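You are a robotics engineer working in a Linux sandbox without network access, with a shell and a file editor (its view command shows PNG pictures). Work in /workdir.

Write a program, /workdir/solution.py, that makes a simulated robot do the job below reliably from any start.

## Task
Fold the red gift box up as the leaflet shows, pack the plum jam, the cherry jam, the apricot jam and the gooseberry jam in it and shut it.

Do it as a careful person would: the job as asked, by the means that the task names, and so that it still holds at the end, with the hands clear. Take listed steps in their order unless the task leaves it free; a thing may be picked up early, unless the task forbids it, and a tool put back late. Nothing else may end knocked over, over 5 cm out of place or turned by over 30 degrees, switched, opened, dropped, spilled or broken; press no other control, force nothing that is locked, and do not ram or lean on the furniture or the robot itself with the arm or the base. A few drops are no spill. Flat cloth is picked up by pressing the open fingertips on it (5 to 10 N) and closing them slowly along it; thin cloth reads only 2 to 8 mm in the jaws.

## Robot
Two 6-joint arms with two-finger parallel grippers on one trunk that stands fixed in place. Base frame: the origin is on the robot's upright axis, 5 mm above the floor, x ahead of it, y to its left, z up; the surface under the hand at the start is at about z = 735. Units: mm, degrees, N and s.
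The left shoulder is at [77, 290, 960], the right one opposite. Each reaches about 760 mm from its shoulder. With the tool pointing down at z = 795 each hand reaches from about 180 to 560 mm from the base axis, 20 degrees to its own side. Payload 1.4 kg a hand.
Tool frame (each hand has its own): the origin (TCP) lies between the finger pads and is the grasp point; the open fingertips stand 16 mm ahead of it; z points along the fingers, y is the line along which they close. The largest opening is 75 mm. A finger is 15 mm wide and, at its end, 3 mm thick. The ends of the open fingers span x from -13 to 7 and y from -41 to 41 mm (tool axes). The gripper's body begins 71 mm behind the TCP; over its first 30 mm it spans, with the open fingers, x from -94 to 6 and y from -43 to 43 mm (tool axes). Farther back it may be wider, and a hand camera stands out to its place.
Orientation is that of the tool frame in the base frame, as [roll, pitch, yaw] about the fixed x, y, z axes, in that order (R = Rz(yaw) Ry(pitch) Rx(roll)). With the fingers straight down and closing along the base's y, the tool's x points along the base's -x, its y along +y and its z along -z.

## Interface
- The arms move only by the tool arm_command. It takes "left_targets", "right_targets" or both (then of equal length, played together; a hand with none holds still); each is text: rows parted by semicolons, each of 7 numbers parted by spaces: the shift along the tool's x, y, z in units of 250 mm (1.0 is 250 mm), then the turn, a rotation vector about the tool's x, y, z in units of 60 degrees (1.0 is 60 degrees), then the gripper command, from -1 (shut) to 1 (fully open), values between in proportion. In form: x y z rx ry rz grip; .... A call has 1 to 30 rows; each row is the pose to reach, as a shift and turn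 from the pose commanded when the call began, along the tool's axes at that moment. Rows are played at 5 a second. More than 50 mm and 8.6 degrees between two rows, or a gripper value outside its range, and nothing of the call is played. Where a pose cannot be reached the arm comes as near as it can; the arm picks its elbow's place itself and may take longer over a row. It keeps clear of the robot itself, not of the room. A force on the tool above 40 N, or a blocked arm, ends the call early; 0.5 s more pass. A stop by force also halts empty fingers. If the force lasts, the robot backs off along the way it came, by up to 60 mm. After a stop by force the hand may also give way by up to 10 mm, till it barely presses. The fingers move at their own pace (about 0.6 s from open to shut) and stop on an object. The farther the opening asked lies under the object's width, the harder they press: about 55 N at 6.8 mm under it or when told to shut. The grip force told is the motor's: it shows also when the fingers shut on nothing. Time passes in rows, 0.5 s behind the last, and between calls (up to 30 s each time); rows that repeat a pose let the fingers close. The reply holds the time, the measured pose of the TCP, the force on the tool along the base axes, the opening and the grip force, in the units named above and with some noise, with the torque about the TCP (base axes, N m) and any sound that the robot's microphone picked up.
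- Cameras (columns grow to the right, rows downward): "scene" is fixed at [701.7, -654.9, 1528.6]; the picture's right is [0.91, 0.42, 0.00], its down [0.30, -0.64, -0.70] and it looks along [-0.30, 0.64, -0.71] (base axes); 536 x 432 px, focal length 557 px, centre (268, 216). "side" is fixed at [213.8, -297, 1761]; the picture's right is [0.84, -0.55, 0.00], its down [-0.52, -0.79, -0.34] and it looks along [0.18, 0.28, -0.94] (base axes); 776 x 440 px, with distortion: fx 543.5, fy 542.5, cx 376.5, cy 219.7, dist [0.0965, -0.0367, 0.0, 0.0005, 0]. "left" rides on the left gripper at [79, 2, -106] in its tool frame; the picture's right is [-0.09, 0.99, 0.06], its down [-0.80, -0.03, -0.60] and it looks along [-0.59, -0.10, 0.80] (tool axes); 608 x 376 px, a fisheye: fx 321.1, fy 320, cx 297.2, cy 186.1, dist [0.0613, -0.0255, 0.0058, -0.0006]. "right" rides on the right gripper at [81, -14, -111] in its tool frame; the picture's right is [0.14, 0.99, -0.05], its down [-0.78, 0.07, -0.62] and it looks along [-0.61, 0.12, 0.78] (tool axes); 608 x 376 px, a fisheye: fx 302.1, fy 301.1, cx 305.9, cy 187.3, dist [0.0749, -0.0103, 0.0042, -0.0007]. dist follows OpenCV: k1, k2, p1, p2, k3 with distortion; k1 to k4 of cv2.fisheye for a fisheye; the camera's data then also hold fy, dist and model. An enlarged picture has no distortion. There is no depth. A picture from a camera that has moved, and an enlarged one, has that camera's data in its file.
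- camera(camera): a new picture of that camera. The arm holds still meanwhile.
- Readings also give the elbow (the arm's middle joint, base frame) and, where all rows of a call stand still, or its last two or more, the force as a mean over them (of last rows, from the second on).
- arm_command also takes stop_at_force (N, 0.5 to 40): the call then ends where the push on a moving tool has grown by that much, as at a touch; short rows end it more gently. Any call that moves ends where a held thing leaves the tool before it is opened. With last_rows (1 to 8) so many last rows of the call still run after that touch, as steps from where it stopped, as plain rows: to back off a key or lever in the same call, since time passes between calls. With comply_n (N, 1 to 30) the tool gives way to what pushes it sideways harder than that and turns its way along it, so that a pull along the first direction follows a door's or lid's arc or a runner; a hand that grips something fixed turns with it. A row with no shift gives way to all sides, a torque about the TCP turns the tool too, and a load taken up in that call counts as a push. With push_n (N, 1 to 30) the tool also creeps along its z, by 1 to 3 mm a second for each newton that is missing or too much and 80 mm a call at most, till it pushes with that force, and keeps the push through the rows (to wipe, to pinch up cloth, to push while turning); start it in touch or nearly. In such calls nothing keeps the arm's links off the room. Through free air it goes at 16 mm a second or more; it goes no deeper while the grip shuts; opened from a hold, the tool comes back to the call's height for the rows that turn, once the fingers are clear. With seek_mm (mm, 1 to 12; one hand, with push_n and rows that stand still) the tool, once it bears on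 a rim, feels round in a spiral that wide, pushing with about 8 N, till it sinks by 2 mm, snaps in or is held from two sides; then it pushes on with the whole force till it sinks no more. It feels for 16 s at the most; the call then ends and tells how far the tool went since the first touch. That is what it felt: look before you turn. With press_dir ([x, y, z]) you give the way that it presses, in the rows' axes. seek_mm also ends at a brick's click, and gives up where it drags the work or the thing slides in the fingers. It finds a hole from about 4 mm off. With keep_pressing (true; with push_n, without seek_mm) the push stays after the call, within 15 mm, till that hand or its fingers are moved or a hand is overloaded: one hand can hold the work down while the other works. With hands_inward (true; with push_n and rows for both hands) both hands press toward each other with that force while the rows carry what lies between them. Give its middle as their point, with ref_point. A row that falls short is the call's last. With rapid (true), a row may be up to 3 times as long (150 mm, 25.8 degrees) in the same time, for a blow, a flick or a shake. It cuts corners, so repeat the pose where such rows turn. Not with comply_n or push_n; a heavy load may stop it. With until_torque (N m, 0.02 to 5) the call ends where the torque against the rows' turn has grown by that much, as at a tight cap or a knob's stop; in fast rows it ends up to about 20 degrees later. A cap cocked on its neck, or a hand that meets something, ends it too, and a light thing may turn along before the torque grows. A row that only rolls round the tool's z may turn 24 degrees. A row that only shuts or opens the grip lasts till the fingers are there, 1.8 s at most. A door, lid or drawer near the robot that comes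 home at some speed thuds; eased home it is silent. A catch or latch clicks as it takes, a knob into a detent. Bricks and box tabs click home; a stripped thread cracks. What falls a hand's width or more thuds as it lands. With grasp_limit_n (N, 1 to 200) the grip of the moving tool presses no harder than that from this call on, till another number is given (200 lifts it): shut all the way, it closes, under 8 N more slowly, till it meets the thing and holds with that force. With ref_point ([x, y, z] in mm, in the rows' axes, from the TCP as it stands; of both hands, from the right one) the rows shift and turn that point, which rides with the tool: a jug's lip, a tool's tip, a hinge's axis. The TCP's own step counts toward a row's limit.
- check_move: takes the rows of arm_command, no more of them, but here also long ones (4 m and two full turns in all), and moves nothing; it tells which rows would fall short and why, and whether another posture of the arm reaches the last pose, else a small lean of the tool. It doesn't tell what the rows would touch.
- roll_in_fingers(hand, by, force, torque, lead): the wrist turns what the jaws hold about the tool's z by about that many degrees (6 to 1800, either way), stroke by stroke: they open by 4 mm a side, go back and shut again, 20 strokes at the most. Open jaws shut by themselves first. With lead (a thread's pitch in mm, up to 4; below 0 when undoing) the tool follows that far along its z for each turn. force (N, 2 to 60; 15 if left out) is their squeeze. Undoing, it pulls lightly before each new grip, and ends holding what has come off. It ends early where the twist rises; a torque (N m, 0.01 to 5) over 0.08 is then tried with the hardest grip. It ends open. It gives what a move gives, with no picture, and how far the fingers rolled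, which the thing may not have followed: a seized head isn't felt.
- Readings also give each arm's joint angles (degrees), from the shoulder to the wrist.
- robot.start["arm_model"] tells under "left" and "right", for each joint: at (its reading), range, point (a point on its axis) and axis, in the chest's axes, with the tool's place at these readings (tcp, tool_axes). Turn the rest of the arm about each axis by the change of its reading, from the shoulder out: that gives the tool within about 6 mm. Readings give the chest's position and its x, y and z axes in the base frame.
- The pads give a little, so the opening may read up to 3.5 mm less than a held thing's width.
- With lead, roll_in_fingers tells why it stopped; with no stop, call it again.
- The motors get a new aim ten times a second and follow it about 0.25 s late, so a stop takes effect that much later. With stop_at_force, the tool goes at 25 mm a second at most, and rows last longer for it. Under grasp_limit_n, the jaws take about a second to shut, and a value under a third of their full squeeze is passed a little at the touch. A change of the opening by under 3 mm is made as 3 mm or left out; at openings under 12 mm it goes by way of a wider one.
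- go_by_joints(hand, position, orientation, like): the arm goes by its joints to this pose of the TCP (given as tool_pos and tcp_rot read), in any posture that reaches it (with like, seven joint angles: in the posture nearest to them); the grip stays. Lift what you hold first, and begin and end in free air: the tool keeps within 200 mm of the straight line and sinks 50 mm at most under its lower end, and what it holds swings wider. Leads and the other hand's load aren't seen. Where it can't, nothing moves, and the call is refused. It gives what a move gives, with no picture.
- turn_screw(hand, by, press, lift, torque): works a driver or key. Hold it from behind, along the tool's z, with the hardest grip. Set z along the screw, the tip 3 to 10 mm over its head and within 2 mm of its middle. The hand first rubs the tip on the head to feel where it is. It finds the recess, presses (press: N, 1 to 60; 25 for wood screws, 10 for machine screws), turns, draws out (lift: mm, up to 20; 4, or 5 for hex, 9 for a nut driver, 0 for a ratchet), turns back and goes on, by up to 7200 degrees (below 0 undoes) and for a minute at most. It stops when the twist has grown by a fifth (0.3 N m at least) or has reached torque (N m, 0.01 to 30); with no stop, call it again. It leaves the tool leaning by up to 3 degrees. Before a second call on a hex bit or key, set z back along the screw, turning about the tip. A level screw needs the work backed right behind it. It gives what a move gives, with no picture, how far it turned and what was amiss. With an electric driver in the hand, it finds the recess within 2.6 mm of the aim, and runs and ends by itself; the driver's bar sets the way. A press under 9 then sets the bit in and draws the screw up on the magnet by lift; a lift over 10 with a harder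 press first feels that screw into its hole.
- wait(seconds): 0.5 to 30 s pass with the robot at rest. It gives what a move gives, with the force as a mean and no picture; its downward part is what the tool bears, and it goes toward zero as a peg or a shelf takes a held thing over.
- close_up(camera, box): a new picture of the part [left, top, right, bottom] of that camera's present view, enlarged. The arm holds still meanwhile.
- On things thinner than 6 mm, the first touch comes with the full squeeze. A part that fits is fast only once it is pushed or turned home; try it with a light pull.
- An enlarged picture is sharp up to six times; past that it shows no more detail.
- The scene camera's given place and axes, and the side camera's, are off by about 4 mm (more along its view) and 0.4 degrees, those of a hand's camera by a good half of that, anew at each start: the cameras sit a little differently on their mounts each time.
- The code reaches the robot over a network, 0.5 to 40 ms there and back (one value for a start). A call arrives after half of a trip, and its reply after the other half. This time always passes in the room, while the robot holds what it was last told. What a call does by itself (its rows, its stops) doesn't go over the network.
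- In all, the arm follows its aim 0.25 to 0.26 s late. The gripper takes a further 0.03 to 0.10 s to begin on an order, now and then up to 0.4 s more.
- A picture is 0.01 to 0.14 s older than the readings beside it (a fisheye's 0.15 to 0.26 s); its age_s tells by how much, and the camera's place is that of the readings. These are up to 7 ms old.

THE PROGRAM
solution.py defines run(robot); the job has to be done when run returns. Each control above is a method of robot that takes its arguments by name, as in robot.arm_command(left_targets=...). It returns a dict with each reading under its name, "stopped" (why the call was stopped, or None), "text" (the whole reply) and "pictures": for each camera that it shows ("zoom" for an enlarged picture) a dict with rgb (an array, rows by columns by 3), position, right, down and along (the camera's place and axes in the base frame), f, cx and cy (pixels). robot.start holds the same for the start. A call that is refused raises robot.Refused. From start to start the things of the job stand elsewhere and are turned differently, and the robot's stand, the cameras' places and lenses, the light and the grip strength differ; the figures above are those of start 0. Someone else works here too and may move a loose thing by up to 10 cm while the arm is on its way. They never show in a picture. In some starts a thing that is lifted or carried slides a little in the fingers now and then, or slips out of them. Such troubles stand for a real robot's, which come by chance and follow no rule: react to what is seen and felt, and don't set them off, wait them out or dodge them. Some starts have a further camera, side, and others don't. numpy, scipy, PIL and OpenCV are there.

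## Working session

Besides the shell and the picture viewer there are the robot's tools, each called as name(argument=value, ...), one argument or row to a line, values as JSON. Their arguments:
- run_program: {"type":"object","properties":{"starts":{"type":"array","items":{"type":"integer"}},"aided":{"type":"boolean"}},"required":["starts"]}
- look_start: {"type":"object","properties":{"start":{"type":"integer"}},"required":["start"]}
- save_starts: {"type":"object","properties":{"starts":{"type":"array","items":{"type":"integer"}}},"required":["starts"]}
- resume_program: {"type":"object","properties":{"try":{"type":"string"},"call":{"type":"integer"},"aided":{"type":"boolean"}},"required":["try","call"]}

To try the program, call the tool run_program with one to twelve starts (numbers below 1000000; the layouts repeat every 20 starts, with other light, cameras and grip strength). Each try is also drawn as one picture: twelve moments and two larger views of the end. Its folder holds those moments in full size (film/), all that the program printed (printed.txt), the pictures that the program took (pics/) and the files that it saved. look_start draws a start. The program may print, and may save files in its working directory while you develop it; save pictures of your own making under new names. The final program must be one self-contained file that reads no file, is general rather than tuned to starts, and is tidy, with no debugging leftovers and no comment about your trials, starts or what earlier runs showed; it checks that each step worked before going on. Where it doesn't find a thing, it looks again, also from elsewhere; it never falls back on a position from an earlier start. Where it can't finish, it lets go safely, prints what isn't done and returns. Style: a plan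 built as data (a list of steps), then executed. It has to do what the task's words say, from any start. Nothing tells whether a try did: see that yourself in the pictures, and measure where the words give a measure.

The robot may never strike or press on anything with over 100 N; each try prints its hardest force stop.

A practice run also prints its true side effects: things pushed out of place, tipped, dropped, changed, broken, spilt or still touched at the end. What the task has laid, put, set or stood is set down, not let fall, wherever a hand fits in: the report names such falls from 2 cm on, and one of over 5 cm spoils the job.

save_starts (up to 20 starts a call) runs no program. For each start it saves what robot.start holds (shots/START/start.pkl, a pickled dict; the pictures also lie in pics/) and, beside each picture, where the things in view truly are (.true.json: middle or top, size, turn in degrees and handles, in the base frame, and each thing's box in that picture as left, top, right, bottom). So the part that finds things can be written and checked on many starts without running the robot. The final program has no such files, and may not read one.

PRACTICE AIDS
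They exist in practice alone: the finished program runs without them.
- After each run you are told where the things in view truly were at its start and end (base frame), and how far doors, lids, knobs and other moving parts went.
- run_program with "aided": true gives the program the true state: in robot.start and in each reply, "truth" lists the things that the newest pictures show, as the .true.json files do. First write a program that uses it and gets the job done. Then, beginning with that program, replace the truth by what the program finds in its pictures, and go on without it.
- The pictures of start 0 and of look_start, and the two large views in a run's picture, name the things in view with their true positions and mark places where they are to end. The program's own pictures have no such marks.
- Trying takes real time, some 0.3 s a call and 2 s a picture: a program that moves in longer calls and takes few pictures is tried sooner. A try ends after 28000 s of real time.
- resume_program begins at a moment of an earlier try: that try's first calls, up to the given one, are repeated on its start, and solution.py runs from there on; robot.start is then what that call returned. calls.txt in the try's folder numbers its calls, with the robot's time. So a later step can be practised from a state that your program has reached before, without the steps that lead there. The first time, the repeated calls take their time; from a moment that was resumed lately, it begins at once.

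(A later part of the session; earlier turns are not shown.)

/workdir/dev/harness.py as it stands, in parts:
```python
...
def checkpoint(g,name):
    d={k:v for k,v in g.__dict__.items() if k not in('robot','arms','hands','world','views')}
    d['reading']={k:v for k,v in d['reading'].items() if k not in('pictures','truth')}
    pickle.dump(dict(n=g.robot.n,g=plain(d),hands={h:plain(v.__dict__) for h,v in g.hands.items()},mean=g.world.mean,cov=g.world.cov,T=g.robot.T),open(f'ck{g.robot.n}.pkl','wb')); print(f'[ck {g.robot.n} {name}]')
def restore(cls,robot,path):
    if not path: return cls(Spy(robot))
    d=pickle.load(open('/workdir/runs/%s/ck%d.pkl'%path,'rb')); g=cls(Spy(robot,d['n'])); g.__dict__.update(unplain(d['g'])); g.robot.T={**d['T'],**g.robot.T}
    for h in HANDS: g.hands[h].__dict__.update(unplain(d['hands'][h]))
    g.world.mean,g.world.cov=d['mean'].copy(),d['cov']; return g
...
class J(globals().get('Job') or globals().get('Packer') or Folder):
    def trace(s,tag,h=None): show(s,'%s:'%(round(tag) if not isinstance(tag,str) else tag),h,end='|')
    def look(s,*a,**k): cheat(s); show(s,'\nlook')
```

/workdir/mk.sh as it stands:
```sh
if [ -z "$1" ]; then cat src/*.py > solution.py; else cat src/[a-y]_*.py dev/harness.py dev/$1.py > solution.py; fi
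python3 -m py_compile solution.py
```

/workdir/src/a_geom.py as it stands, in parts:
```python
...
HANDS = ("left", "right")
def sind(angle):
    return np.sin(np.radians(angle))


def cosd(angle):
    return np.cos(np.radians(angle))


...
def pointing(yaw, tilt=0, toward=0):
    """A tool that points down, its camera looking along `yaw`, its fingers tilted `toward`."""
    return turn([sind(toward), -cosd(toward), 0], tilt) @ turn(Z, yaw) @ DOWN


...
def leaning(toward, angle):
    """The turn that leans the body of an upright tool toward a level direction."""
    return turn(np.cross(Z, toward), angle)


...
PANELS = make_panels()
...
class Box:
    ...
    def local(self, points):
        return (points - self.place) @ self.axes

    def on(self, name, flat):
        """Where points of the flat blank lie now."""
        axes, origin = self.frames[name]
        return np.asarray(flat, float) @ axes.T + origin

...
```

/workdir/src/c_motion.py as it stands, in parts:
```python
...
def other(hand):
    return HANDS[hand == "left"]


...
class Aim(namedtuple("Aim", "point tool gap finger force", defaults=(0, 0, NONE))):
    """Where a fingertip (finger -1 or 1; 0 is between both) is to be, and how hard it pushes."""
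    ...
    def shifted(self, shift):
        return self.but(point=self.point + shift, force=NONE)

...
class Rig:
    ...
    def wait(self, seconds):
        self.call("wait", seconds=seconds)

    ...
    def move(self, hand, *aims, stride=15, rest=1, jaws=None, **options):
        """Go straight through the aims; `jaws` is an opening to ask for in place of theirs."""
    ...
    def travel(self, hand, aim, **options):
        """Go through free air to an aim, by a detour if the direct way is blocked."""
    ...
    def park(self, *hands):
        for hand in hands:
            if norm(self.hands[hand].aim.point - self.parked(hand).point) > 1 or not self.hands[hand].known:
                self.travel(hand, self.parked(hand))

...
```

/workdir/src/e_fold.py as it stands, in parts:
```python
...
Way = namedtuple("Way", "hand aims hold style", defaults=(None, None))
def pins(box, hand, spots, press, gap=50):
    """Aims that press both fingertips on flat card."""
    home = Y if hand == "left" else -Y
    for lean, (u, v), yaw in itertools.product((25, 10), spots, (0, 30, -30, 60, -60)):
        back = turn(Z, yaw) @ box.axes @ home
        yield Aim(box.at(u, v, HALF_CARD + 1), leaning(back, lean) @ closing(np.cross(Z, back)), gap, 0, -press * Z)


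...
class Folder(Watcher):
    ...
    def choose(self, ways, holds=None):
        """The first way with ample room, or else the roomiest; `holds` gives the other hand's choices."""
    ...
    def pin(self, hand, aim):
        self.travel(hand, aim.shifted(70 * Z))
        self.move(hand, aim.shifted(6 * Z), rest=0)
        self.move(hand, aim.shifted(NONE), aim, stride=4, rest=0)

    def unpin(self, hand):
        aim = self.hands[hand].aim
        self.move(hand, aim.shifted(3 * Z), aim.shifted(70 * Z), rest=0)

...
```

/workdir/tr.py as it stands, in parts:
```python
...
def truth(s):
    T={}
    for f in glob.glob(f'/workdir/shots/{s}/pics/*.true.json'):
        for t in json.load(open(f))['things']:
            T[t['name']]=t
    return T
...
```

```bash
cd /workdir && cat src/b_vision.py src/d_watch.py dev/viz.py tr.py mm.py
```

```text
# ---------------------------------------------------------------- seeing

def sample(image, pixels, outside=np.nan, order=1):
    return map_coordinates(image, [pixels[..., 1], pixels[..., 0]], order=order, cval=outside)


class View:
    """One picture, with how much each pixel looks like card and what the robot hides in it."""

    COARSE = 4

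    def __init__(self, source, picture, joints, gaps):
        self.source, self.picture, self.joints, self.gaps = source, picture, dict(joints), dict(gaps)
        self.rgb = cv2.GaussianBlur(picture["rgb"].astype(np.float32), (0, 0), 0.7)
        red, green = self.rgb[..., 0], self.rgb[..., 1]
        self.redness = (red - green) / (red + green + 8)
        self.camera = Camera(picture)
        self.depth = self.card = None
        self.play = np.zeros(6)

    def prepare(self, balls, on_card):
        """Mask what the robot hides, and take the card's colour from the given points."""
        camera = self.camera
        grid = np.stack(np.meshgrid(*(np.arange(0, n + self.COARSE, self.COARSE) for n in camera.size)), -1)
        rays = camera.rays(grid)
        to_balls = balls[:, :3] - camera.place
        along = rays @ to_balls.T
        hit = (norm(to_balls) ** 2 - along**2 < (balls[:, 3] + 7) ** 2) & (along > 0)
        depth = np.where(hit, along - balls[:, 3], 1e4).min(-1)
        walls = (SHELF + [[-4], [4]] - camera.place) / (rays[..., None, :] + 1e-9)
        enter, leave = walls.min(-2).max(-1), walls.max(-2).min(-1)
        depth = np.where((enter < leave) & (enter > 0), np.minimum(enter, depth), depth).astype(np.float32)
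        for hull in self.own_hand:
            cv2.fillConvexPoly(depth, cv2.convexHull(np.round(hull / self.COARSE).astype(np.int32)), 0)
        self.depth = cv2.erode(depth, np.ones((5, 5), np.uint8))
        seen = sample(self.redness, camera.project(on_card))[self.shows(on_card)]
        level = np.median(seen[seen > 0.16]) if np.sum(seen > 0.16) > 10 else 0.3
        self.card = self.redness / level

    def shows(self, points, pixels=None):
        pixels = self.camera.project(points) if pixels is None else pixels
        inside = np.all((pixels > 3) & (pixels < self.camera.size - 4), -1)
        return inside & (sample(self.depth, pixels / self.COARSE, 0, 0) > norm(points - self.camera.place))

    def votes(self, points):
        """1 where the picture shows card at a point, -1 where it shows none, 0 where it can't tell."""
        pixels = self.camera.project(points)
        return np.clip(4 * sample(self.card, pixels, 0) - 2.4, -1, 1) * self.shows(points, pixels)

    def rim(self, points, outward, normal):
        """Rim points moved onto the face that is seen, their pixels, and the outward way there."""
        facing = np.sum((self.camera.place - points) * normal, -1, keepdims=True)
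        points = points + HALF_CARD * np.sign(facing) * normal
        pixels = self.camera.project(points)
        way = unit(self.camera.project(points + np.cross(normal, outward)) - pixels)[..., ::-1] * [1, -1]
        way *= np.sign(np.sum((self.camera.project(points + outward) - pixels) * way, -1, keepdims=True))
        return points, pixels, way

    def silhouette(self, box):
        mask = np.zeros(self.card.shape, np.uint8)
        for name, side in itertools.product(PANELS, (HALF_CARD, -HALF_CARD)):
            pixels = self.camera.project(box.on(name, RIMS[name][0] + side * Z))
            cv2.fillPoly(mask, [np.round(np.clip(pixels, -3000, 3000) * 4).astype(np.int32)], 1, shift=2)
        return mask

    def outline_matches(self, box, names, reach):
        """For the model's outline: panel, point, outward way and pixels to the edge in the picture."""
        panel = np.concatenate([[name] * len(RIMS[name][0]) for name in names])
        parts = [(box.on(name, RIMS[name][0]), RIMS[name][1] @ box.frames[name][0].T,
                  np.tile(box.frames[name][0][:, 2], (len(RIMS[name][0]), 1))) for name in names]
        points, pixels, way = self.rim(*(np.vstack(part) for part in zip(*parts)))
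        scale = self.camera.focal[0] / norm(points - self.camera.place)
        mask = self.silhouette(box)
        keep = self.shows(points, pixels)
        for step in (2 + 3 * scale, 5 + 5 * scale):
            keep &= sample(mask, pixels + step[:, None] * way, 1, 0) == 0
        panel, points, pixels, way, scale = (a[keep] for a in (panel, points, pixels, way, scale))
        span = np.ceil(max(2.5, reach * np.median(np.r_[scale, 1]))) + 4
        steps = np.arange(-span, span + 0.1, 0.5)
        line = pixels[:, None] + steps[:, None] * way[:, None]
        card = sample(self.card, line)
        colour = sample(self.rgb[..., 0] - self.rgb[..., 1], line)
        drop = np.nan_to_num(colour[:, 6:-10] - colour[:, 10:-6])
        inner, outer = card[:, :-16], card[:, 16:]
        strength = np.where((inner > 0.65) & (outer < 0.6) & (inner - outer > 0.4), drop, 0)
        strength *= sample(self.depth, line[:, 8:-8] / self.COARSE, 0, 0) > norm(points - self.camera.place)[:, None]
        best = np.clip(np.argmax(strength / (1 + (steps[8:-8] / span) ** 2), 1), 1, drop.shape[1] - 2)
        before, peak, after = (drop[np.arange(len(best)), best + k] for k in (-1, 0, 1))
        shift = np.clip((after - before) / (4 * np.maximum(2 * peak - before - after, 1e-3)), -0.5, 0.5)
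        found = strength[np.arange(len(best)), best] > 4
        return panel, points, way, np.where(found, steps[8:-8][best] + shift, np.nan), scale

    def rim_support(self, points, outward, normal):
        """How well the picture bears out rims at these points: by an outline or by a cut edge."""
        face, pixels, way = self.rim(points, outward, normal)
        inner, outer = (np.clip(sample(self.card, pixels + k * way, 0), 0, 1) for k in (-3, 3))
        middle = self.camera.project(points)
        width = np.sum((middle - pixels) * way, -1, keepdims=True)
        left, cut, right = (sample(self.card, middle + k * (abs(width) + 3) * way, 0) for k in (-1, 0, 1))
        flank = np.minimum(left, right)
        groove = np.clip(4 * (flank - cut) / np.maximum(flank, 0.7) - 0.2, 0, 1) * (flank > 0.6)
        return np.maximum(np.clip(2 * (inner - outer) - 0.6, 0, 1), groove * (width[..., 0] > 0.3)) * self.shows(face, pixels)


class World:
    """A Gaussian estimate of the box and of the errors of the arms and the cameras."""

    SPREAD = {
        "box": [20, 20, 8, 6],
        "hinges": [0.05] * len(HINGES),
        "scene": [4, 4, 7, 0.4, 0.4, 0.4],
        "side": [4, 4, 7, 0.4, 0.4, 0.4],
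        **{hand: [1.5, 1.5, 2, 0.25, 0.25, 0.25] for hand in HANDS},
        **{hand + " joints": [0.3, 0.3, 0.3, 2.5, 2.5, 2.5] for hand in HANDS},
        **{hand + " foot": [15, 15, 15, 0.6, 0.6, 0.3] for hand in HANDS},
    }
    PLAY = 0.13
    SAG = np.array([0, 0, 0, 0.33, 0.33, 0.33])  # degrees per N m that the motors don't see

    def __init__(self, arms, table):
        self.arms = arms
        ends = np.cumsum([len(spread) for spread in self.SPREAD.values()])
        self.slot = {name: np.arange(end - len(self.SPREAD[name]), end) for name, end in zip(self.SPREAD, ends)}
        self.slot.update(zip(HINGES, self.slot["hinges"]))
        self.mean = np.zeros(ends[-1])
        self.mean[2] = table + HALF_CARD
        info = np.diag(np.concatenate(list(self.SPREAD.values())) ** -2.0)
        for hand in HANDS:  # an arm's errors nearly cancel at the fingers
            frames = self.frames(hand, np.zeros(6))
            moves = self.arm_moves(hand, frames)
            shifts = (moves[:, :3] + np.cross(moves[:, 3:], frames.tcp)) / 4
            info += shifts @ shifts.T
        self.cov = np.linalg.inv(info)

    def __getitem__(self, name):
        return self.mean[self.slot[name]]

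    @property
    def box(self):
        return Box(self.mean[:3], self.mean[3], zip(HINGES, self["hinges"]))

    def forget(self, index, value, spread):
        self.cov[index, :] = self.cov[:, index] = 0
        self.cov[index, index] = spread**2
        self.mean[index] = value

    def joint_error(self, hand, q):
        return self[hand + " joints"] + self.SAG * self.arms[hand].weight_torque(q)

    def frames(self, hand, q):
        """Where an arm truly is when its joints read so."""
        arm, (shift, tilt) = self.arms[hand], self[hand + " foot"].reshape(2, 3)
        tcp, tool, axes, points, wrist = arm.forward(q + self.joint_error(hand, q))
        tilt = turn(tilt, 1)
        shift = shift + arm.foot - tilt @ arm.foot
        return Frames(tilt @ tcp + shift, tilt @ tool, axes @ tilt.T, points @ tilt.T + shift, tilt @ wrist)

    def joints_for(self, hand, tcp, tool):
        arm, (shift, tilt) = self.arms[hand], self[hand + " foot"].reshape(2, 3)
        back = turn(tilt, -1)
        q = arm.inverse(back @ (tcp - shift - arm.foot) + arm.foot, back @ tool)
        return q - self.joint_error(hand, q)

    def arm_moves(self, hand, frames):
        """How each unknown would move a hand."""
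        moves = np.zeros((len(self.mean), 6))
        moves[self.slot[hand + " joints"]] = [twist(*line) for line in zip(frames.axes, frames.points)]
        moves[self.slot[hand + " foot"]] = free_moves(np.eye(3), frames.points[0])
        return moves

    def place_camera(self, view):
        """Put the view's camera where it truly is; return how each unknown would move it."""
        camera = view.camera = Camera(view.picture)
        moves, joints = np.zeros((len(self.mean), 6)), np.zeros((6, 6))
        if view.source in HANDS:
            q = view.joints[view.source]
            read, true = self.arms[view.source].forward(q), self.frames(view.source, q + view.play)
            change = true.tool @ read.tool.T
            camera.place, camera.axes = true.tcp + change @ (camera.place - read.tcp), change @ camera.axes
            moves = self.arm_moves(view.source, true)
            joints = moves[self.slot[view.source + " joints"]]
        mount = self[view.source]
        camera.place = camera.place + camera.axes @ mount[:3]
        camera.axes = camera.axes @ turn(mount[3:], 1)
        moves[self.slot[view.source]] = free_moves(camera.axes, camera.place)
        return moves, joints

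    def prepare(self, view, on_card, others=()):
        balls, view.own_hand = [MAST, *others], []
        for hand, arm in self.arms.items():
            q, gap = view.joints[hand], view.gaps[hand]
            if hand != view.source:
                balls.append(arm_balls(self.frames(hand, q), gap))
                continue
            frames, finger = arm.forward(q), FINGER_HULL + [0, gap / 2, 0]
            rail = np.array([[x, y, z] for x, z in ((7, -56), (7, -120)) for y in (-55, -25, 0, 25, 55)])
            view.own_hand = [Camera(view.picture).project(hull @ frames.tool.T + frames.tcp)
                             for hull in (finger, finger * [1, -1, 1], rail)]
        self.place_camera(view)
        view.prepare(np.vstack(balls), on_card)

    def locate(self, views, centre, reach, yaws, names=PANELS):
        """Search the table for the place where the box covers most of the red in the views."""
        cell, storey = 5, 12
        shape = Box(NONE, 0, self.box.angles).cloud(names)[::2]
        count = round(reach / cell)
        half = count + int(norm(shape[:, :2]).max() / cell) + 2
        grid = cell * np.stack(np.meshgrid(*[np.arange(-half, half + 1)] * 2, [0], indexing="ij"), -1)[:, :, 0]
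        levels = np.round(shape[:, 2] / storey).astype(int)
        votes = {level: sum(view.votes(grid + [*centre[:2], self.mean[2] + storey * level]) for view in views)
                 for level in set(levels)}
        best = []
        for yaw in yaws:
            cells = np.round(shape @ turn(Z, yaw).T / cell).astype(int) + half - count
            score = sum(votes[level][i:i + 2 * count + 1, j:j + 2 * count + 1]
                        for (i, j, _), level in zip(cells, levels))
            shift = cell * (np.array(np.unravel_index(score.argmax(), score.shape)) - count)
            best.append((score.max() / len(shape), *(centre[:2] + shift), wrap(yaw)))
        score, *pose = max(best)
        for index, value, spread in zip((0, 1, 3), pose, (15, 15, 5)):
            self.forget(index, value, spread)
        return score

    def fit(self, views, names=PANELS, reaches=(16, 10, 6, 3, 2, 2), start=None):
        """Fit the estimate to the card's outline; return the share of the outline that was found."""
        size = len(self.mean)
        prior = np.r_[self.mean, np.zeros(6 * len(views))]
        prior_info = np.diag(np.r_[np.zeros(size), np.full(6 * len(views), self.PLAY**-2)])
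        prior_info[:size, :size] = np.linalg.inv(self.cov)
        state = np.concatenate([self.mean if start is None else start] + [view.play for view in views])
        self.mean = state[:size]
        for k, view in enumerate(views):
            view.play = state[size + 6 * k:size + 6 * k + 6]
        for reach in reaches:
            info, pull, box, close = prior_info.copy(), prior_info @ (prior - state), self.box, []
            for k, view in enumerate(views):
                moves = np.zeros((len(state), 6))
                moves[:size], moves[size + 6 * k:size + 6 * k + 6] = (-m for m in self.place_camera(view))
                moves[:3, :3], moves[3] = np.eye(3), twist(Z, box.place)
                moves[self.slot["hinges"]] = [twist(*box.hinge(name)) for name in HINGES]
                panel, points, way, miss, scale = view.outline_matches(box, names, reach)
                view.close = abs(miss) < np.maximum(1.5, 2 * scale)
                close += list(view.close)
                here = view.camera.project(points)
                slope = np.stack([np.sum((view.camera.project(points + e) - here) * way, 1) for e in (X, Y, Z)], 1)
                rows = np.c_[slope, np.cross(points, slope)] @ moves.T
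                for name in HINGES:
                    rows[:, self.slot[name]] *= np.isin(panel, [n for n in names if name in lineage(n)])
                noise = np.hypot(0.5, scale * max(0.4, reach / 4))
                weight = np.nan_to_num(1 / (1 + (miss / noise) ** 2) / (2 * np.hypot(0.4, scale * reach / 6)) ** 2)
                info += rows.T @ (rows * weight[:, None])
                pull += rows.T @ np.nan_to_num(miss * weight)
            state += np.linalg.solve(info, pull)
        self.cov = np.linalg.inv(info)[:size, :size]
        for view in views:
            self.place_camera(view)
        return np.sum(close) / max(len(close), 60)


# ---------------------------------------------------------------- looking

class Watcher(Rig):
    """The robot, keeping track of the box and the jars."""

    # Offset along the blank, yaw, tilt, way of the tilt and height of the views that gauge an arm.
    GAUGE_VIEWS = [(0, 0, 15, 0, 230), (0, 80, 25, 70, 190), (40, 35, 40, 0, 170),
                   (30, 60, 25, -60, 200), (0, -80, 25, -70, 190), (-40, -60, 25, 60, 200)]

    def survey(self):
        """Find the flat blank, and gauge the cameras and both arms on its outline."""
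        world = self.world
        self.park(*HANDS)
        views = [self.snap(source) for source in self.fixed]
        table = np.array(list(itertools.product(range(150, 560, 10), range(-450, 350, 10), [world.mean[2]])))
        for view in views:
            world.prepare(view, table)
        if world.locate(views, table.mean(0), 300, range(-180, 180, 5)) < 0.3:
            raise Trouble("the blank isn't in sight")
        prior = world.mean.copy(), world.cov.copy()
        views = [self.snap(source, world.box.cloud()) for source in self.fixed]
        for view in views:
            world.prepare(view, world.box.cloud())
        world.fit(views)
        for hand in HANDS:
            box = world.box
            middle = min((20, -90), key=lambda v: norm(box.at(0, v, 0) - self.arms[hand].foot))
            for along, *angles in self.GAUGE_VIEWS:
                with suppress(NoRoom):
                    views.append(self.peer(hand, box.at(0, middle + along, 0), *angles))
                    world.prepare(views[-1], world.box.cloud())
                    world.fit(views[-1:], reaches=(25, 16, 10, 6, 3, 2))
            self.park(hand)
        start = world.mean.copy()
        world.mean, world.cov = prior
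        if world.fit(views, reaches=(6, 4, 3, 2, 1.5), start=start) < 0.85:
            raise Trouble("the pictures of the blank don't agree")
        self.table_edge = world.box.cloud()[:, 0].min() - 8


def overlay(w,view,box=None,scale=1,dots=True):
    box=box or w.box; im=view.picture['rgb'][...,::-1].copy()
    im=(255*(im/255)**.7).astype(np.uint8)
    if view.depth is not None:
        d=cv2.resize(view.depth,None,fx=4,fy=4,interpolation=cv2.INTER_NEAREST)[2:im.shape[0]+2,2:im.shape[1]+2]; im[d<5e3]=im[d<5e3]*.8+np.array([40,0,0])
    im=cv2.resize(im,None,fx=scale,fy=scale,interpolation=cv2.INTER_AREA)
    for n in PANELS:
        for q in view.camera.project(box.on(n,RIMS[n][0][::2])): cv2.circle(im,tuple(int(v) for v in np.clip(((q+.5)*scale-.5).round(),-1e4,1e4)),0,(0,255,255),-1)
    return im
def sheet(ims,cols,name='/workdir/m.png',W=None):
    if W: ims=[cv2.resize(i,(W,int(i.shape[0]*W/i.shape[1])),interpolation=cv2.INTER_AREA) for i in ims]
    H=max(i.shape[0] for i in ims); W=max(i.shape[1] for i in ims); M=np.zeros(((len(ims)+cols-1)//cols*H,cols*W,3),np.uint8)
    for k,i in enumerate(ims): r,c=divmod(k,cols); M[r*H:r*H+i.shape[0],c*W:c*W+i.shape[1]]=i
    cv2.imwrite(name,M)
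def scatter(pts,title='',W=230,H=190,yl=None):
    im=np.full((H,W,3),255,np.uint8); a=np.array([p[:2] for p in pts],float); lo,hi=a.min(0),a.max(0)+1e-6
    if yl: lo[1],hi[1]=yl
    P=lambda x,y:(int(8+(x-lo[0])/(hi[0]-lo[0])*(W-16)),int(H-8-(y-lo[1])/(hi[1]-lo[1])*(H-26)))
    if yl:
        for y in np.arange(np.ceil(lo[1]*2)/2,hi[1]+.01,.5): cv2.line(im,P(lo[0],y),P(hi[0],y),(0,0,0) if y==0 else (210,210,210))
    for p in pts: cv2.circle(im,P(*p[:2]),2,p[2] if len(p)>2 else (0,0,200),-1)
    cv2.putText(im,'%s x%.1f..%.1f y%.1f..%.1f'%(title,lo[0],hi[0],lo[1],hi[1]),(2,11),0,.36,(0,0,0)); cv2.rectangle(im,(0,0),(W-1,H-1),(0,0,0)); return im
import json,glob,numpy as np
def truth(s):
    T={}
    for f in glob.glob(f'/workdir/shots/{s}/pics/*.true.json'):
        for t in json.load(open(f))['things']:
            T[t['name']]=t
    return T
if __name__=='__main__':
    names=set()
    for s in range(20):
        T=truth(s); names|=set(T)
        b=T['red gift box']
        print(s,b['centre'],b['size'],b['yaw'],T['red gift box inside']['size'],[(n[:3],T[n]['centre']) for n in T if 'jam' in n],T['plum jam']['size'])
    print(names)
import sys,cv2,numpy as np
# mm.py out cols scale files...
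out=sys.argv[1]; cols=int(sys.argv[2]); sc=float(sys.argv[3]); fs=sys.argv[4:]
ims=[cv2.imread(f) for f in fs]
ims=[cv2.resize(i,None,fx=sc,fy=sc,interpolation=cv2.INTER_CUBIC if sc>1 else cv2.INTER_AREA) for i in ims]
H=max(i.shape[0] for i in ims); W=max(i.shape[1] for i in ims)
rows=(len(ims)+cols-1)//cols
M=np.zeros((rows*H,cols*W,3),np.uint8)
for k,i in enumerate(ims):
    r,c=divmod(k,cols)
    cv2.putText(i,fs[k].split('/')[-1][:-4],(3,14),0,0.5,(0,255,255),1)
    M[r*H:r*H+i.shape[0],c*W:c*W+i.shape[1]]=i
cv2.imwrite(out,M)
```

```bash
cd /workdir && ls runs runs/037_start16 runs/037_start16/film runs/001*; cat runs/037_start16/printed.txt | tail -40; cat shots/16/pics/*scene*.true.json | head -c 5000
```

```text
runs:
002_start19
003_start10
005_start16
006_start16
007_start16
008_start314
009_start419
010_start419
011_start0
012_start0
013_start0
014_start0
015_start0
016_start0
017_start0
018_start0
019_start0
020_start0
021_start0
022_start0
023_start2
024_start0
025_start14
025_start16
025_start9
026_start16
027_start14
027_start9
028_start16
029_start16
030_start16
031_start16
032_start16
033_start16
034_start16
035_start16
036_start16
037_start16

runs/037_start16:
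calls.txt
ck115.pkl
ck185.pkl
film
film.png
printed.txt
solution.py

runs/037_start16/film:
00_66s.png
01_78s.png
02_90s.png
03_102s.png
04_114s.png
05_128s.png
06_152s.png
07_177s.png
08_197s.png
09_220s.png
10_244s.png
11_273s.png

look box=386,-31,-1
-3f17F26: box=385,-31,-1 r(-75,4,-2 g69)|-3f16F25:  r(-75,4,-2 g68)|0f16F27: RS=2 r(-75,5,-2 g68)|4f14F26: RS=7 r(-74,5,-2 g68)|8f12F27: RS=13 r(-73,4,-1 g68)|12f9F27: RS=18 r(-73,4,-2 g67)|16f15F27: RS=24 r(-72,4,-2 g67)|20f11F27: RS=29 r(-71,4,-1 g66)|24f12F27: RS=35 r(-71,4,-1 g64)|28f11F28: RS=40 r(-72,4,-2 g63)|28f10F28:  r(-72,3,-2 g63)|
look RS=16
-3f10F26: box=384,-31,-1 r(-73,4,-2 g69)|-3f9F27:  r(-73,4,-2 g69)|0f16F27: RS=19 r(-73,4,-2 g68)|4f13F27: RS=24 r(-73,3,-2 g68)|8f15F26: RS=31 r(-72,4,-2 g67)|12f12F28: RS=36 r(-71,3,-2 g66)|16f12F27: RS=42 r(-71,3,-1 g64)|20f11F26: RS=47 r(-70,3,-1 g62)|24f10F28: RS=54 r(-70,3,-2 g60)|28f10F27: RS=59 r(-70,3,-1 g59)|28f9F28:  r(-70,4,-2 g59)|
look RS=28
-3f12F27: box=382,-30,-1 r(-69,1,-2 g68)|-3f11F27:  r(-69,1,-2 g68)|0f14F27: RS=32 r(-69,2,-2 g67)|4f7F27: RS=38 r(-68,1,-2 g66)|8f8F31: RS=50 r(-69,1,-1 g59)|12f0F26: RS=64 r(-69,1,-2 g51)|16f0F25: RS=99 r(-69,1,-1 g24)|20f8F27: RS=127 r(-68,1,-2 g17)|24f15F28: RS=134 r(-67,1,-2 g15)|28f11F28: RS=136 RFE=-2 RBE=-2 r(-67,0,-2 g14)|28f10F28: box=383,-30,-1 RFE=-3 RBE=-3 r(-68,1,-2 g14)|
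look RS=74 RFE=-1 RBE=-1
-3f3F26: box=379,-30,0 r(-55,5,-2 g63)|-3f1F25: box=377,-30,0 r(-55,5,-2 g53)|0f0F27: RS=86 r(-55,5,-2 g40)|4f12F27: RS=103 r(-54,4,-2 g38)|8f9F28: RS=128 r(-53,4,-2 g34)|12f13F27: RS=136 RFE=-2 RBE=-2 r(-52,4,-1 g31)|16f7F28: RFE=-3 RBE=-3 r(-52,4,-2 g30)|20f11F28: RS=138 RFE=-7 RBE=-7 r(-52,4,-2 g27)|24f10F29: RS=140 RFE=-11 RBE=-11 r(-51,4,-2 g26)|28f8F27: RS=144 RFE=-17 RBE=-17 r(-53,4,-2 g20)|28f9F27: RS=145 RFE=-19 RBE=-19 r(-58,4,1 g14)|held: RS=147 RFE=-25 RBE=-25 r(-58,4,0 g15)|
look RS=88 RFE=-10 RBE=-10
[ck 115 right side]

look 
-3f17F27: box=378,-30,0 r(71,-49,-5 g66)|-3f16F27:  r(70,-49,-5 g66)|0f16F27: box=377,-30,0 LS=4 r(70,-50,-4 g66)|4f15F27: LS=9 r(68,-50,-5 g66)|8f13F27: LS=14 r(67,-50,-5 g66)|12f10F27: LS=19 r(67,-50,-5 g65)|16f16F27: LS=24 r(65,-50,-5 g64)|20f12F26: LS=29 r(65,-51,-6 g64)|24f12F26: box=376,-30,0 LS=34 r(66,-50,-6 g62)|28f11F26: LS=39 r(66,-51,-7 g60)|28f11F26: box=376,-30,-1 r(67,-49,-7 g60)|
look box=375,-30,-1 LS=15
-3f17F27: box=377,-30,-1 LS=16 r(67,-46,-4 g68)|-3f17F27:  r(67,-46,-5 g68)|0f14F27: LS=19 r(65,-47,-5 g68)|4f11F27: LS=25 r(64,-47,-4 g68)|8f16F26: LS=31 r(64,-48,-5 g67)|12f12F27: LS=36 r(62,-48,-5 g66)|16f12F26: LS=42 RS=87 r(62,-48,-5 g64)|20f12F27: box=376,-30,-1 LS=47 r(63,-48,-6 g63)|24f10F26: LS=53 r(62,-48,-7 g61)|28f10F26: LS=58 r(63,-47,-7 g59)|28f9F26:  r(62,-47,-7 g59)|
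look box=375,-30,-1 LS=28
-3f12F26: box=376,-30,-1 r(65,-19,-4 g66)|-3f12F26:  r(64,-19,-5 g66)|0f16F26: LS=33 r(63,-19,-4 g65)|4f9F26: LS=39 r(61,-20,-5 g64)|8f9F25: box=375,-30,-1 LS=45 r(63,-20,-5 g59)|12f6F23: box=373,-30,-1 LS=52 r(66,-20,-5 g54)|16f8F26: box=371,-30,-1 LS=58 r(70,-20,-5 g49)|20f0F27: LS=74 r(71,-19,-6 g38)|24f0F26: box=368,-30,-1 LS=99 r(71,-20,-6 g20)|28f60F25: box=362,-30,-1 LS=117 r(78,-20,-6 g2)|28f20F26: box=361,-30,-1 LS=118 r(77,-19,-7 g2)|
look box=355,-29,-1 LS=61
-3f0F28: box=357,-29,-1 LS=63 r(51,6,-4 g56)|-3f0F27: box=358,-29,-1 LS=76 r(51,6,-5 g45)|0f15F26: LS=92 r(48,5,-4 g36)|4f13F28: LS=98 r(47,4,-4 g36)|8f8F26: LS=104 r(46,5,-4 g35)|12f12F26: LS=135 r(46,4,-5 g29)|16f12F26: LS=136 LFE=-2 LBE=-2 r(46,5,-5 g28)|20f12F26: LS=138 LFE=-6 LBE=-6 r(45,5,-5 g26)|24f11F26: box=357,-29,-1 LFE=-7 LBE=-7 r(46,5,-6 g25)|28f10F25: box=357,-29,-2 LS=144 LFE=-16 LBE=-16 r(53,6,-4 g15)|28f10F26: LFE=-17 LBE=-17 r(52,6,-4 g15)|held: box=356,-29,-2 LS=145 LFE=-21 LBE=-21 r(52,6,-4 g15)|
look box=352,-29,-1 LS=87 LFE=-7 LBE=-7
[ck 185 left side]
{"time_s": 0.0, "things": [{"name": "red gift box", "centre": [386.0, -31.0, 736.0], "size": [183.0, 153.0, 3.0], "yaw": 179.0, "tilt": 0, "foot_top_z": [735.0, 738.0], "box": [241, 260, 343, 335]}, {"name": "plum jam", "centre": [597.0, -182.0, 763.0], "size": [41.0, 41.0, 41.0], "yaw": 37.0, "tilt": 0, "foot_top_z": [742.0, 784.0], "box": [189, 210, 210, 236]}, {"name": "red gift box inside", "top": [386.0, -33.0, 738.0], "size": [156.0, 116.0], "yaw": 179.0}, {"name": "cherry jam", "centre": [645.0, -10.0, 763.0], "size": [41.0, 41.0, 41.0], "yaw": -122.0, "tilt": 0, "foot_top_z": [742.0, 784.0], "box": [144, 271, 169, 301]}, {"name": "apricot jam", "centre": [617.0, -100.0, 763.0], "size": [41.0, 41.0, 41.0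], "yaw": 0.0, "tilt": 0, "foot_top_z": [742.0, 784.0], "box": [170, 237, 193, 265]}, {"name": "gooseberry jam", "centre": [566.0, -290.0, 763.0], "size": [41.0, 41.0, 41.0], "yaw": -155.0, "tilt": 0, "foot_top_z": [742.0, 784.0], "box": [212, 178, 232, 202]}, {"name": "red gift box right front ear", "centre": [272.0, 74.0, 736.0], "handles": [[277.0, 97.0, 736.0]], "moves": "turns", "axis": [1.0, -0.03, 0.0], "pivot": [271.0, 45.0, 736.0], "now": -0.0, "shut_open": [90.0, 0.0], "box": [344, 333, 371, 367]}, {"name": "red gift box lid", "centre": [381.0, -230.0, 736.0], "moves": "turns", "axis": [-1.0, 0.03, 0.0], "pivot": [383.0, -159.0, 736.0], "now": 0.0, "shut_open": [90.0, 0.0], "box": [258, 197, 341, 249]}, {"name": "red gift box right side", "centre": [269.0, -28.0, 736.0], "moves": "turns", "axis": [0.03, 1.0, 0.0], "pivot": [295.0, -29.0, 736.0], "now": 0.0, "shut_open": [90.0, 0.0], "box": [342, 274, 371, 337]}, {"name": "red gift box back wall", "centre": [384.0, -133.0, 736.0], "moves": "turns", "axis": [-1.0, 0.03, 0.0], "pivot": [384.0, -108.0, 736.0], "now": -0.0, "shut_open": [90.0, 0.0], "box": [253, 242, 343, 267]}, {"name": "red gift box left lid wing", "centre": [488.0, -236.0, 736.0], "handles": [[503.0, -248.0, 736.0]], "moves": "turns", "axis": [-0.03, -1.0, 0.0], "pivot": [468.0, -233.0, 736.0], "now": 0.0, "shut_open": [90.0, 0.0], "box": [242, 199, 265, 241]}, {"name": "red gift box lid flap", "centre": [379.0, -323.0, 736.0], "handles": [[379.0, -337.0, 736.0]], "moves": "turns", "axis": [-1.0, 0.03, 0.0], "pivot": [380.0, -302.0, 736.0], "now": 0.0, "shut_open": [90.0, 0.0], "box": [268, 186, 336, 201]}, {"name": "red gift box right lid wing", "centre": [275.0, -231.0, 736.0], "handles": [[259.0, -242.0, 736.0]], "moves": "turns", "axis": [0.03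, 1.0, 0.0], "pivot": [294.0, -228.0, 736.0], "now": 0.0, "shut_open": [90.0, 0.0]}, {"name": "red gift box front wall", "centre": [389.0, 71.0, 736.0], "moves": "turns", "axis": [1.0, -0.03, 0.0], "pivot": [388.0, 46.0, 736.0], "now": -0.0, "shut_open": [90.0, 0.0], "box": [236, 325, 343, 362]}, {"name": "red gift box wall top", "centre": [390.0, 100.0, 736.0], "moves": "turns", "axis": [1.0, -0.03, 0.0], "pivot": [390.0, 97.0, 736.0], "now": -0.0, "shut_open": [90.0, 0.0], "box": [238, 350, 341, 364]}, {"name": "red gift box left back ear", "centre": [501.0, -136.0, 736.0], "handles": [[490.0, -157.0, 736.0]], "moves": "turns", "axis": [-1.0, 0.03, 0.0], "pivot": [502.0, -107.0, 736.0], "now": 0.0, "shut_open": [90.0, 0.0], "box": [229, 239, 255, 262]}]}ls: cannot access 'runs/001*': No such file or directory
```

View /workdir/runs/037_start16/film.png

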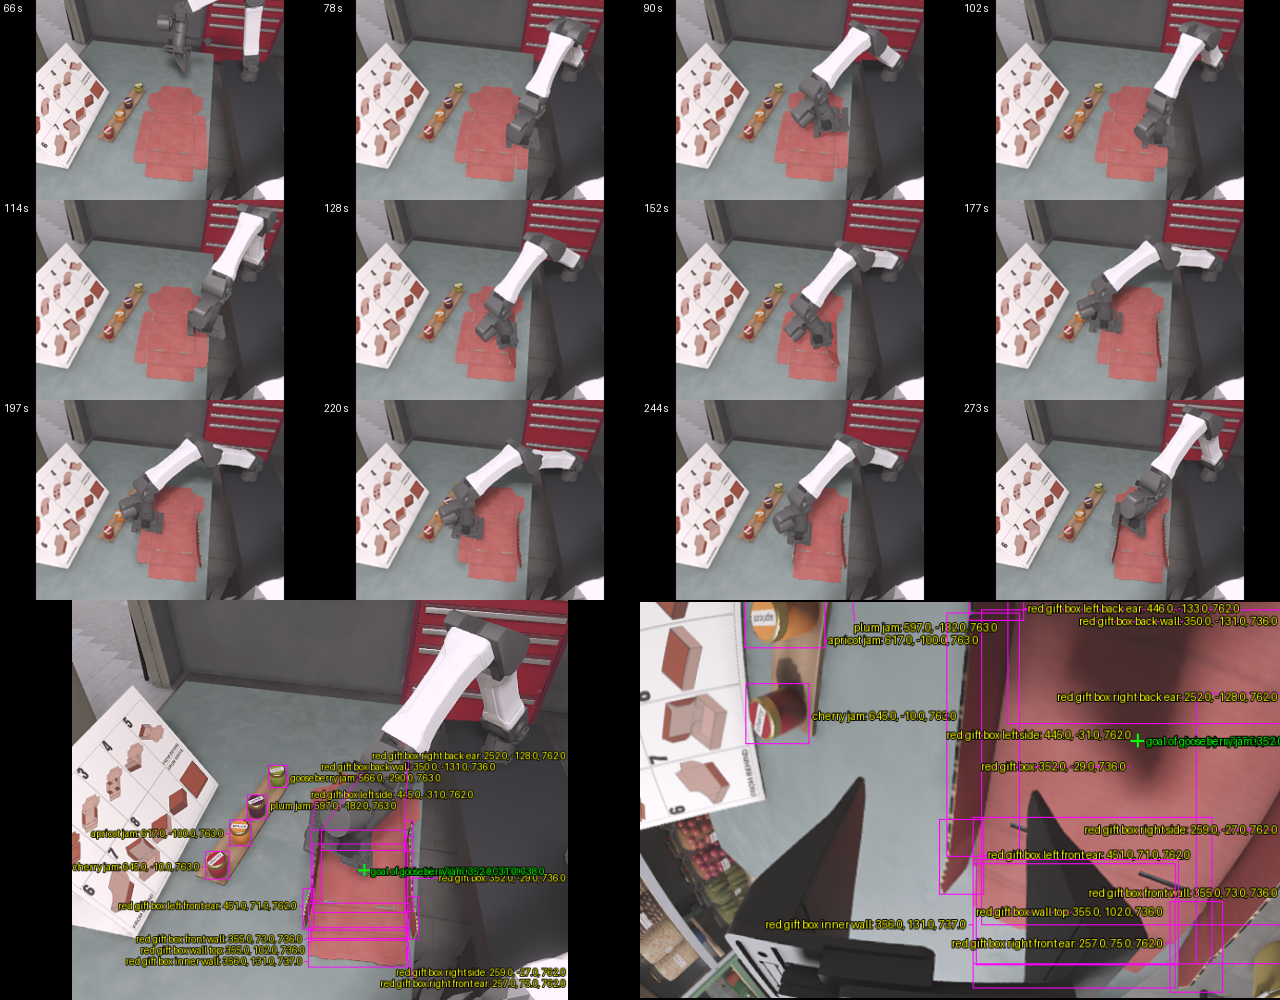

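```bash
cd /workdir && ls runs/002_start19 runs/002_start19/pics runs/003_start10 runs/005_start16 runs/005_start16/pics 2>/dev/null | head -60; python3 -c "
from tr import truth
import json
T=truth(16)
for k,v in T.items(): print(k,{a:b for a,b in v.items() if a not in ('name','box')})
"
```

```text
runs/002_start19:
calls.txt
film
film.png
pics
printed.txt
solution.py
z0.png
z1.png
z2.png
z3.png
z4.png
z5.png
z6.png
z7.png
z8.png

runs/002_start19/pics:
000_left.json
000_left.png
000_right.json
000_right.png
000_scene.json
000_scene.png
000_side.json
000_side.png
001_zoom.json
001_zoom.png
002_zoom.json
002_zoom.png
003_zoom.json
003_zoom.png
004_zoom.json
004_zoom.png
005_zoom.json
005_zoom.png
006_zoom.json
006_zoom.png
007_zoom.json
007_zoom.png
008_zoom.json
008_zoom.png
009_zoom.json
009_zoom.png

runs/003_start10:
calls.txt
film
film.png
log.pkl
pics
printed.txt
solution.py

runs/005_start16:
calls.txt
film
film.png
log.pkl
pics
red gift box {'centre': [386.0, -31.0, 736.0], 'size': [183.0, 153.0, 3.0], 'yaw': 179.0, 'tilt': 0, 'foot_top_z': [735.0, 738.0]}
plum jam {'centre': [597.0, -182.0, 763.0], 'size': [41.0, 41.0, 41.0], 'yaw': 37.0, 'tilt': 0, 'foot_top_z': [742.0, 784.0]}
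red gift box inside {'top': [386.0, -33.0, 738.0], 'size': [156.0, 116.0], 'yaw': 179.0}
cherry jam {'centre': [645.0, -10.0, 763.0], 'size': [41.0, 41.0, 41.0], 'yaw': -122.0, 'tilt': 0, 'foot_top_z': [742.0, 784.0]}
apricot jam {'centre': [617.0, -100.0, 763.0], 'size': [41.0, 41.0, 41.0], 'yaw': 0.0, 'tilt': 0, 'foot_top_z': [742.0, 784.0]}
gooseberry jam {'centre': [566.0, -290.0, 763.0], 'size': [41.0, 41.0, 41.0], 'yaw': -155.0, 'tilt': 0, 'foot_top_z': [742.0, 784.0]}
red gift box right front ear {'centre': [272.0, 74.0, 736.0], 'handles': [[277.0, 97.0, 736.0]], 'moves': 'turns', 'axis': [1.0, -0.03, 0.0], 'pivot': [271.0, 45.0, 736.0], 'now': -0.0, 'shut_open': [90.0, 0.0]}
red gift box lid {'centre': [381.0, -230.0, 736.0], 'moves': 'turns', 'axis': [-1.0, 0.03, 0.0], 'pivot': [383.0, -159.0, 736.0], 'now': 0.0, 'shut_open': [90.0, 0.0]}
red gift box right side {'centre': [269.0, -28.0, 736.0], 'moves': 'turns', 'axis': [0.03, 1.0, 0.0], 'pivot': [295.0, -29.0, 736.0], 'now': 0.0, 'shut_open': [90.0, 0.0]}
red gift box back wall {'centre': [384.0, -133.0, 736.0], 'moves': 'turns', 'axis': [-1.0, 0.03, 0.0], 'pivot': [384.0, -108.0, 736.0], 'now': -0.0, 'shut_open': [90.0, 0.0]}
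red gift box left lid wing {'centre': [488.0, -236.0, 736.0], 'handles': [[503.0, -248.0, 736.0]], 'moves': 'turns', 'axis': [-0.03, -1.0, 0.0], 'pivot': [468.0, -233.0, 736.0], 'now': 0.0, 'shut_open': [90.0, 0.0]}
red gift box lid flap {'centre': [379.0, -323.0, 736.0], 'handles': [[379.0, -337.0, 736.0]], 'moves': 'turns', 'axis': [-1.0, 0.03, 0.0], 'pivot': [380.0, -302.0, 736.0], 'now': 0.0, 'shut_open': [90.0, 0.0]}
red gift box right lid wing {'centre': [275.0, -231.0, 736.0], 'handles': [[259.0, -242.0, 736.0]], 'moves': 'turns', 'axis': [0.03, 1.0, 0.0], 'pivot': [294.0, -228.0, 736.0], 'now': 0.0, 'shut_open': [90.0, 0.0]}
red gift box front wall {'centre': [389.0, 71.0, 736.0], 'moves': 'turns', 'axis': [1.0, -0.03, 0.0], 'pivot': [388.0, 46.0, 736.0], 'now': -0.0, 'shut_open': [90.0, 0.0]}
red gift box wall top {'centre': [390.0, 100.0, 736.0], 'moves': 'turns', 'axis': [1.0, -0.03, 0.0], 'pivot': [390.0, 97.0, 736.0], 'now': -0.0, 'shut_open': [90.0, 0.0]}
red gift box left back ear {'centre': [501.0, -136.0, 736.0], 'handles': [[490.0, -157.0, 736.0]], 'moves': 'turns', 'axis': [-1.0, 0.03, 0.0], 'pivot': [502.0, -107.0, 736.0], 'now': 0.0, 'shut_open': [90.0, 0.0]}
```

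```bash
cd /workdir && python3 -c "
import cv2
for i in range(9): print(cv2.imread(f'runs/002_start19/z{i}.png').shape)
"; python3 mm.py m.png 3 0.8 runs/002_start19/z[0-8].png
```

```text
(432, 536, 3)
(432, 536, 3)
(432, 536, 3)
(432, 536, 3)
(432, 536, 3)
(432, 536, 3)
(432, 536, 3)
(432, 536, 3)
(432, 536, 3)
```

View /workdir/m.png

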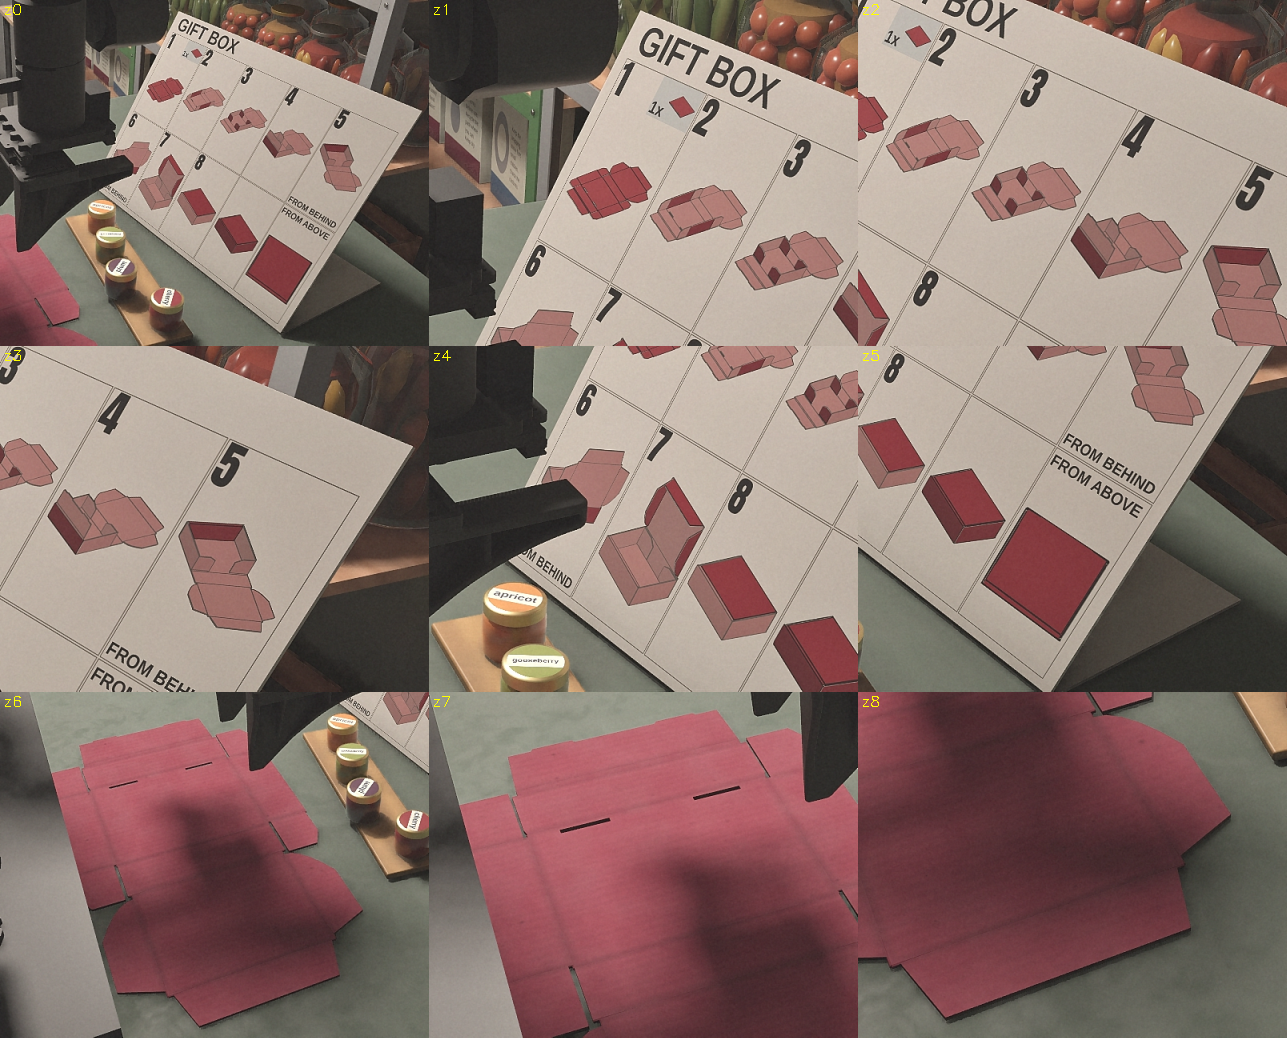

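```bash
cd /workdir && cat > dev/x4.py <<'EOF'
def ear_ways(box, name, start, end):
    """A shut hand, its straight edge ahead, carries an ear round its upright crease."""
    s, t = (1 if "left" in name else -1), (1 if "front" in name else -1)
    corner = box.on(PANELS[name].parent, [s * 130, t * 73.2, 0])
    corner[2] = box.place[2] + 27
    along, inward = t * box.axes[:, 1], -s * box.axes[:, 0]
    for lean, yaw in itertools.product((0, 12, -12, 24), (20, 0, 40, -20, 60)):
        tool = leaning(X, lean) @ pointing(box.yaw - 90 * t + s * t * yaw)
        aims = [Aim(corner + 40 * (cosd(a) * along + sind(a) * inward) - 2 * tool[:, 0] - 20 * sind(lean) * X, tool)
                for a in np.linspace(start - 30, end - 11, 9)]
        yield Way(HANDS[t < 0], aims)

class K(J):
    def fold_ears(self, end):
        t = 1 if end == "front" else -1
        for side in HANDS:
            name = f"{side} {end} ear"
            self.look(name)
            box = self.world.box
            way = self.choose(ear_ways(box, name, self.world[name], 150),
                              lambda hand: pins(box, hand, [(0, -t * v) for v in (100, 150)], 22, 70))
            print(way.hand, box.local(way.hold.point), way.aims[0].tool[:,0], way.aims[0].tool[:,2])
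            mate = other(way.hand)
            if side == "left":
                self.park(way.hand)
                self.pin(mate, way.hold)
            self.travel(way.hand, way.aims[0].shifted(55 * Z))
            self.move(way.hand, way.aims[0])
            for a in way.aims[1:]:
                self.move(way.hand, a, stride=8, rest=0); self.trace('', way.hand)
            self.wait(3); self.trace('held', way.hand)
            self.move(way.hand, way.aims[-3], way.aims[-4].shifted(55 * Z))
            self.look()
        self.unpin(mate)
def run(robot):
    g=restore(K,robot,('037_start16',185)); w=g.world
    g.fold_ears('front'); g.fold_ears('back'); checkpoint(g,'ears')
EOF
sh mk.sh x4
```

```text
(no output)
```

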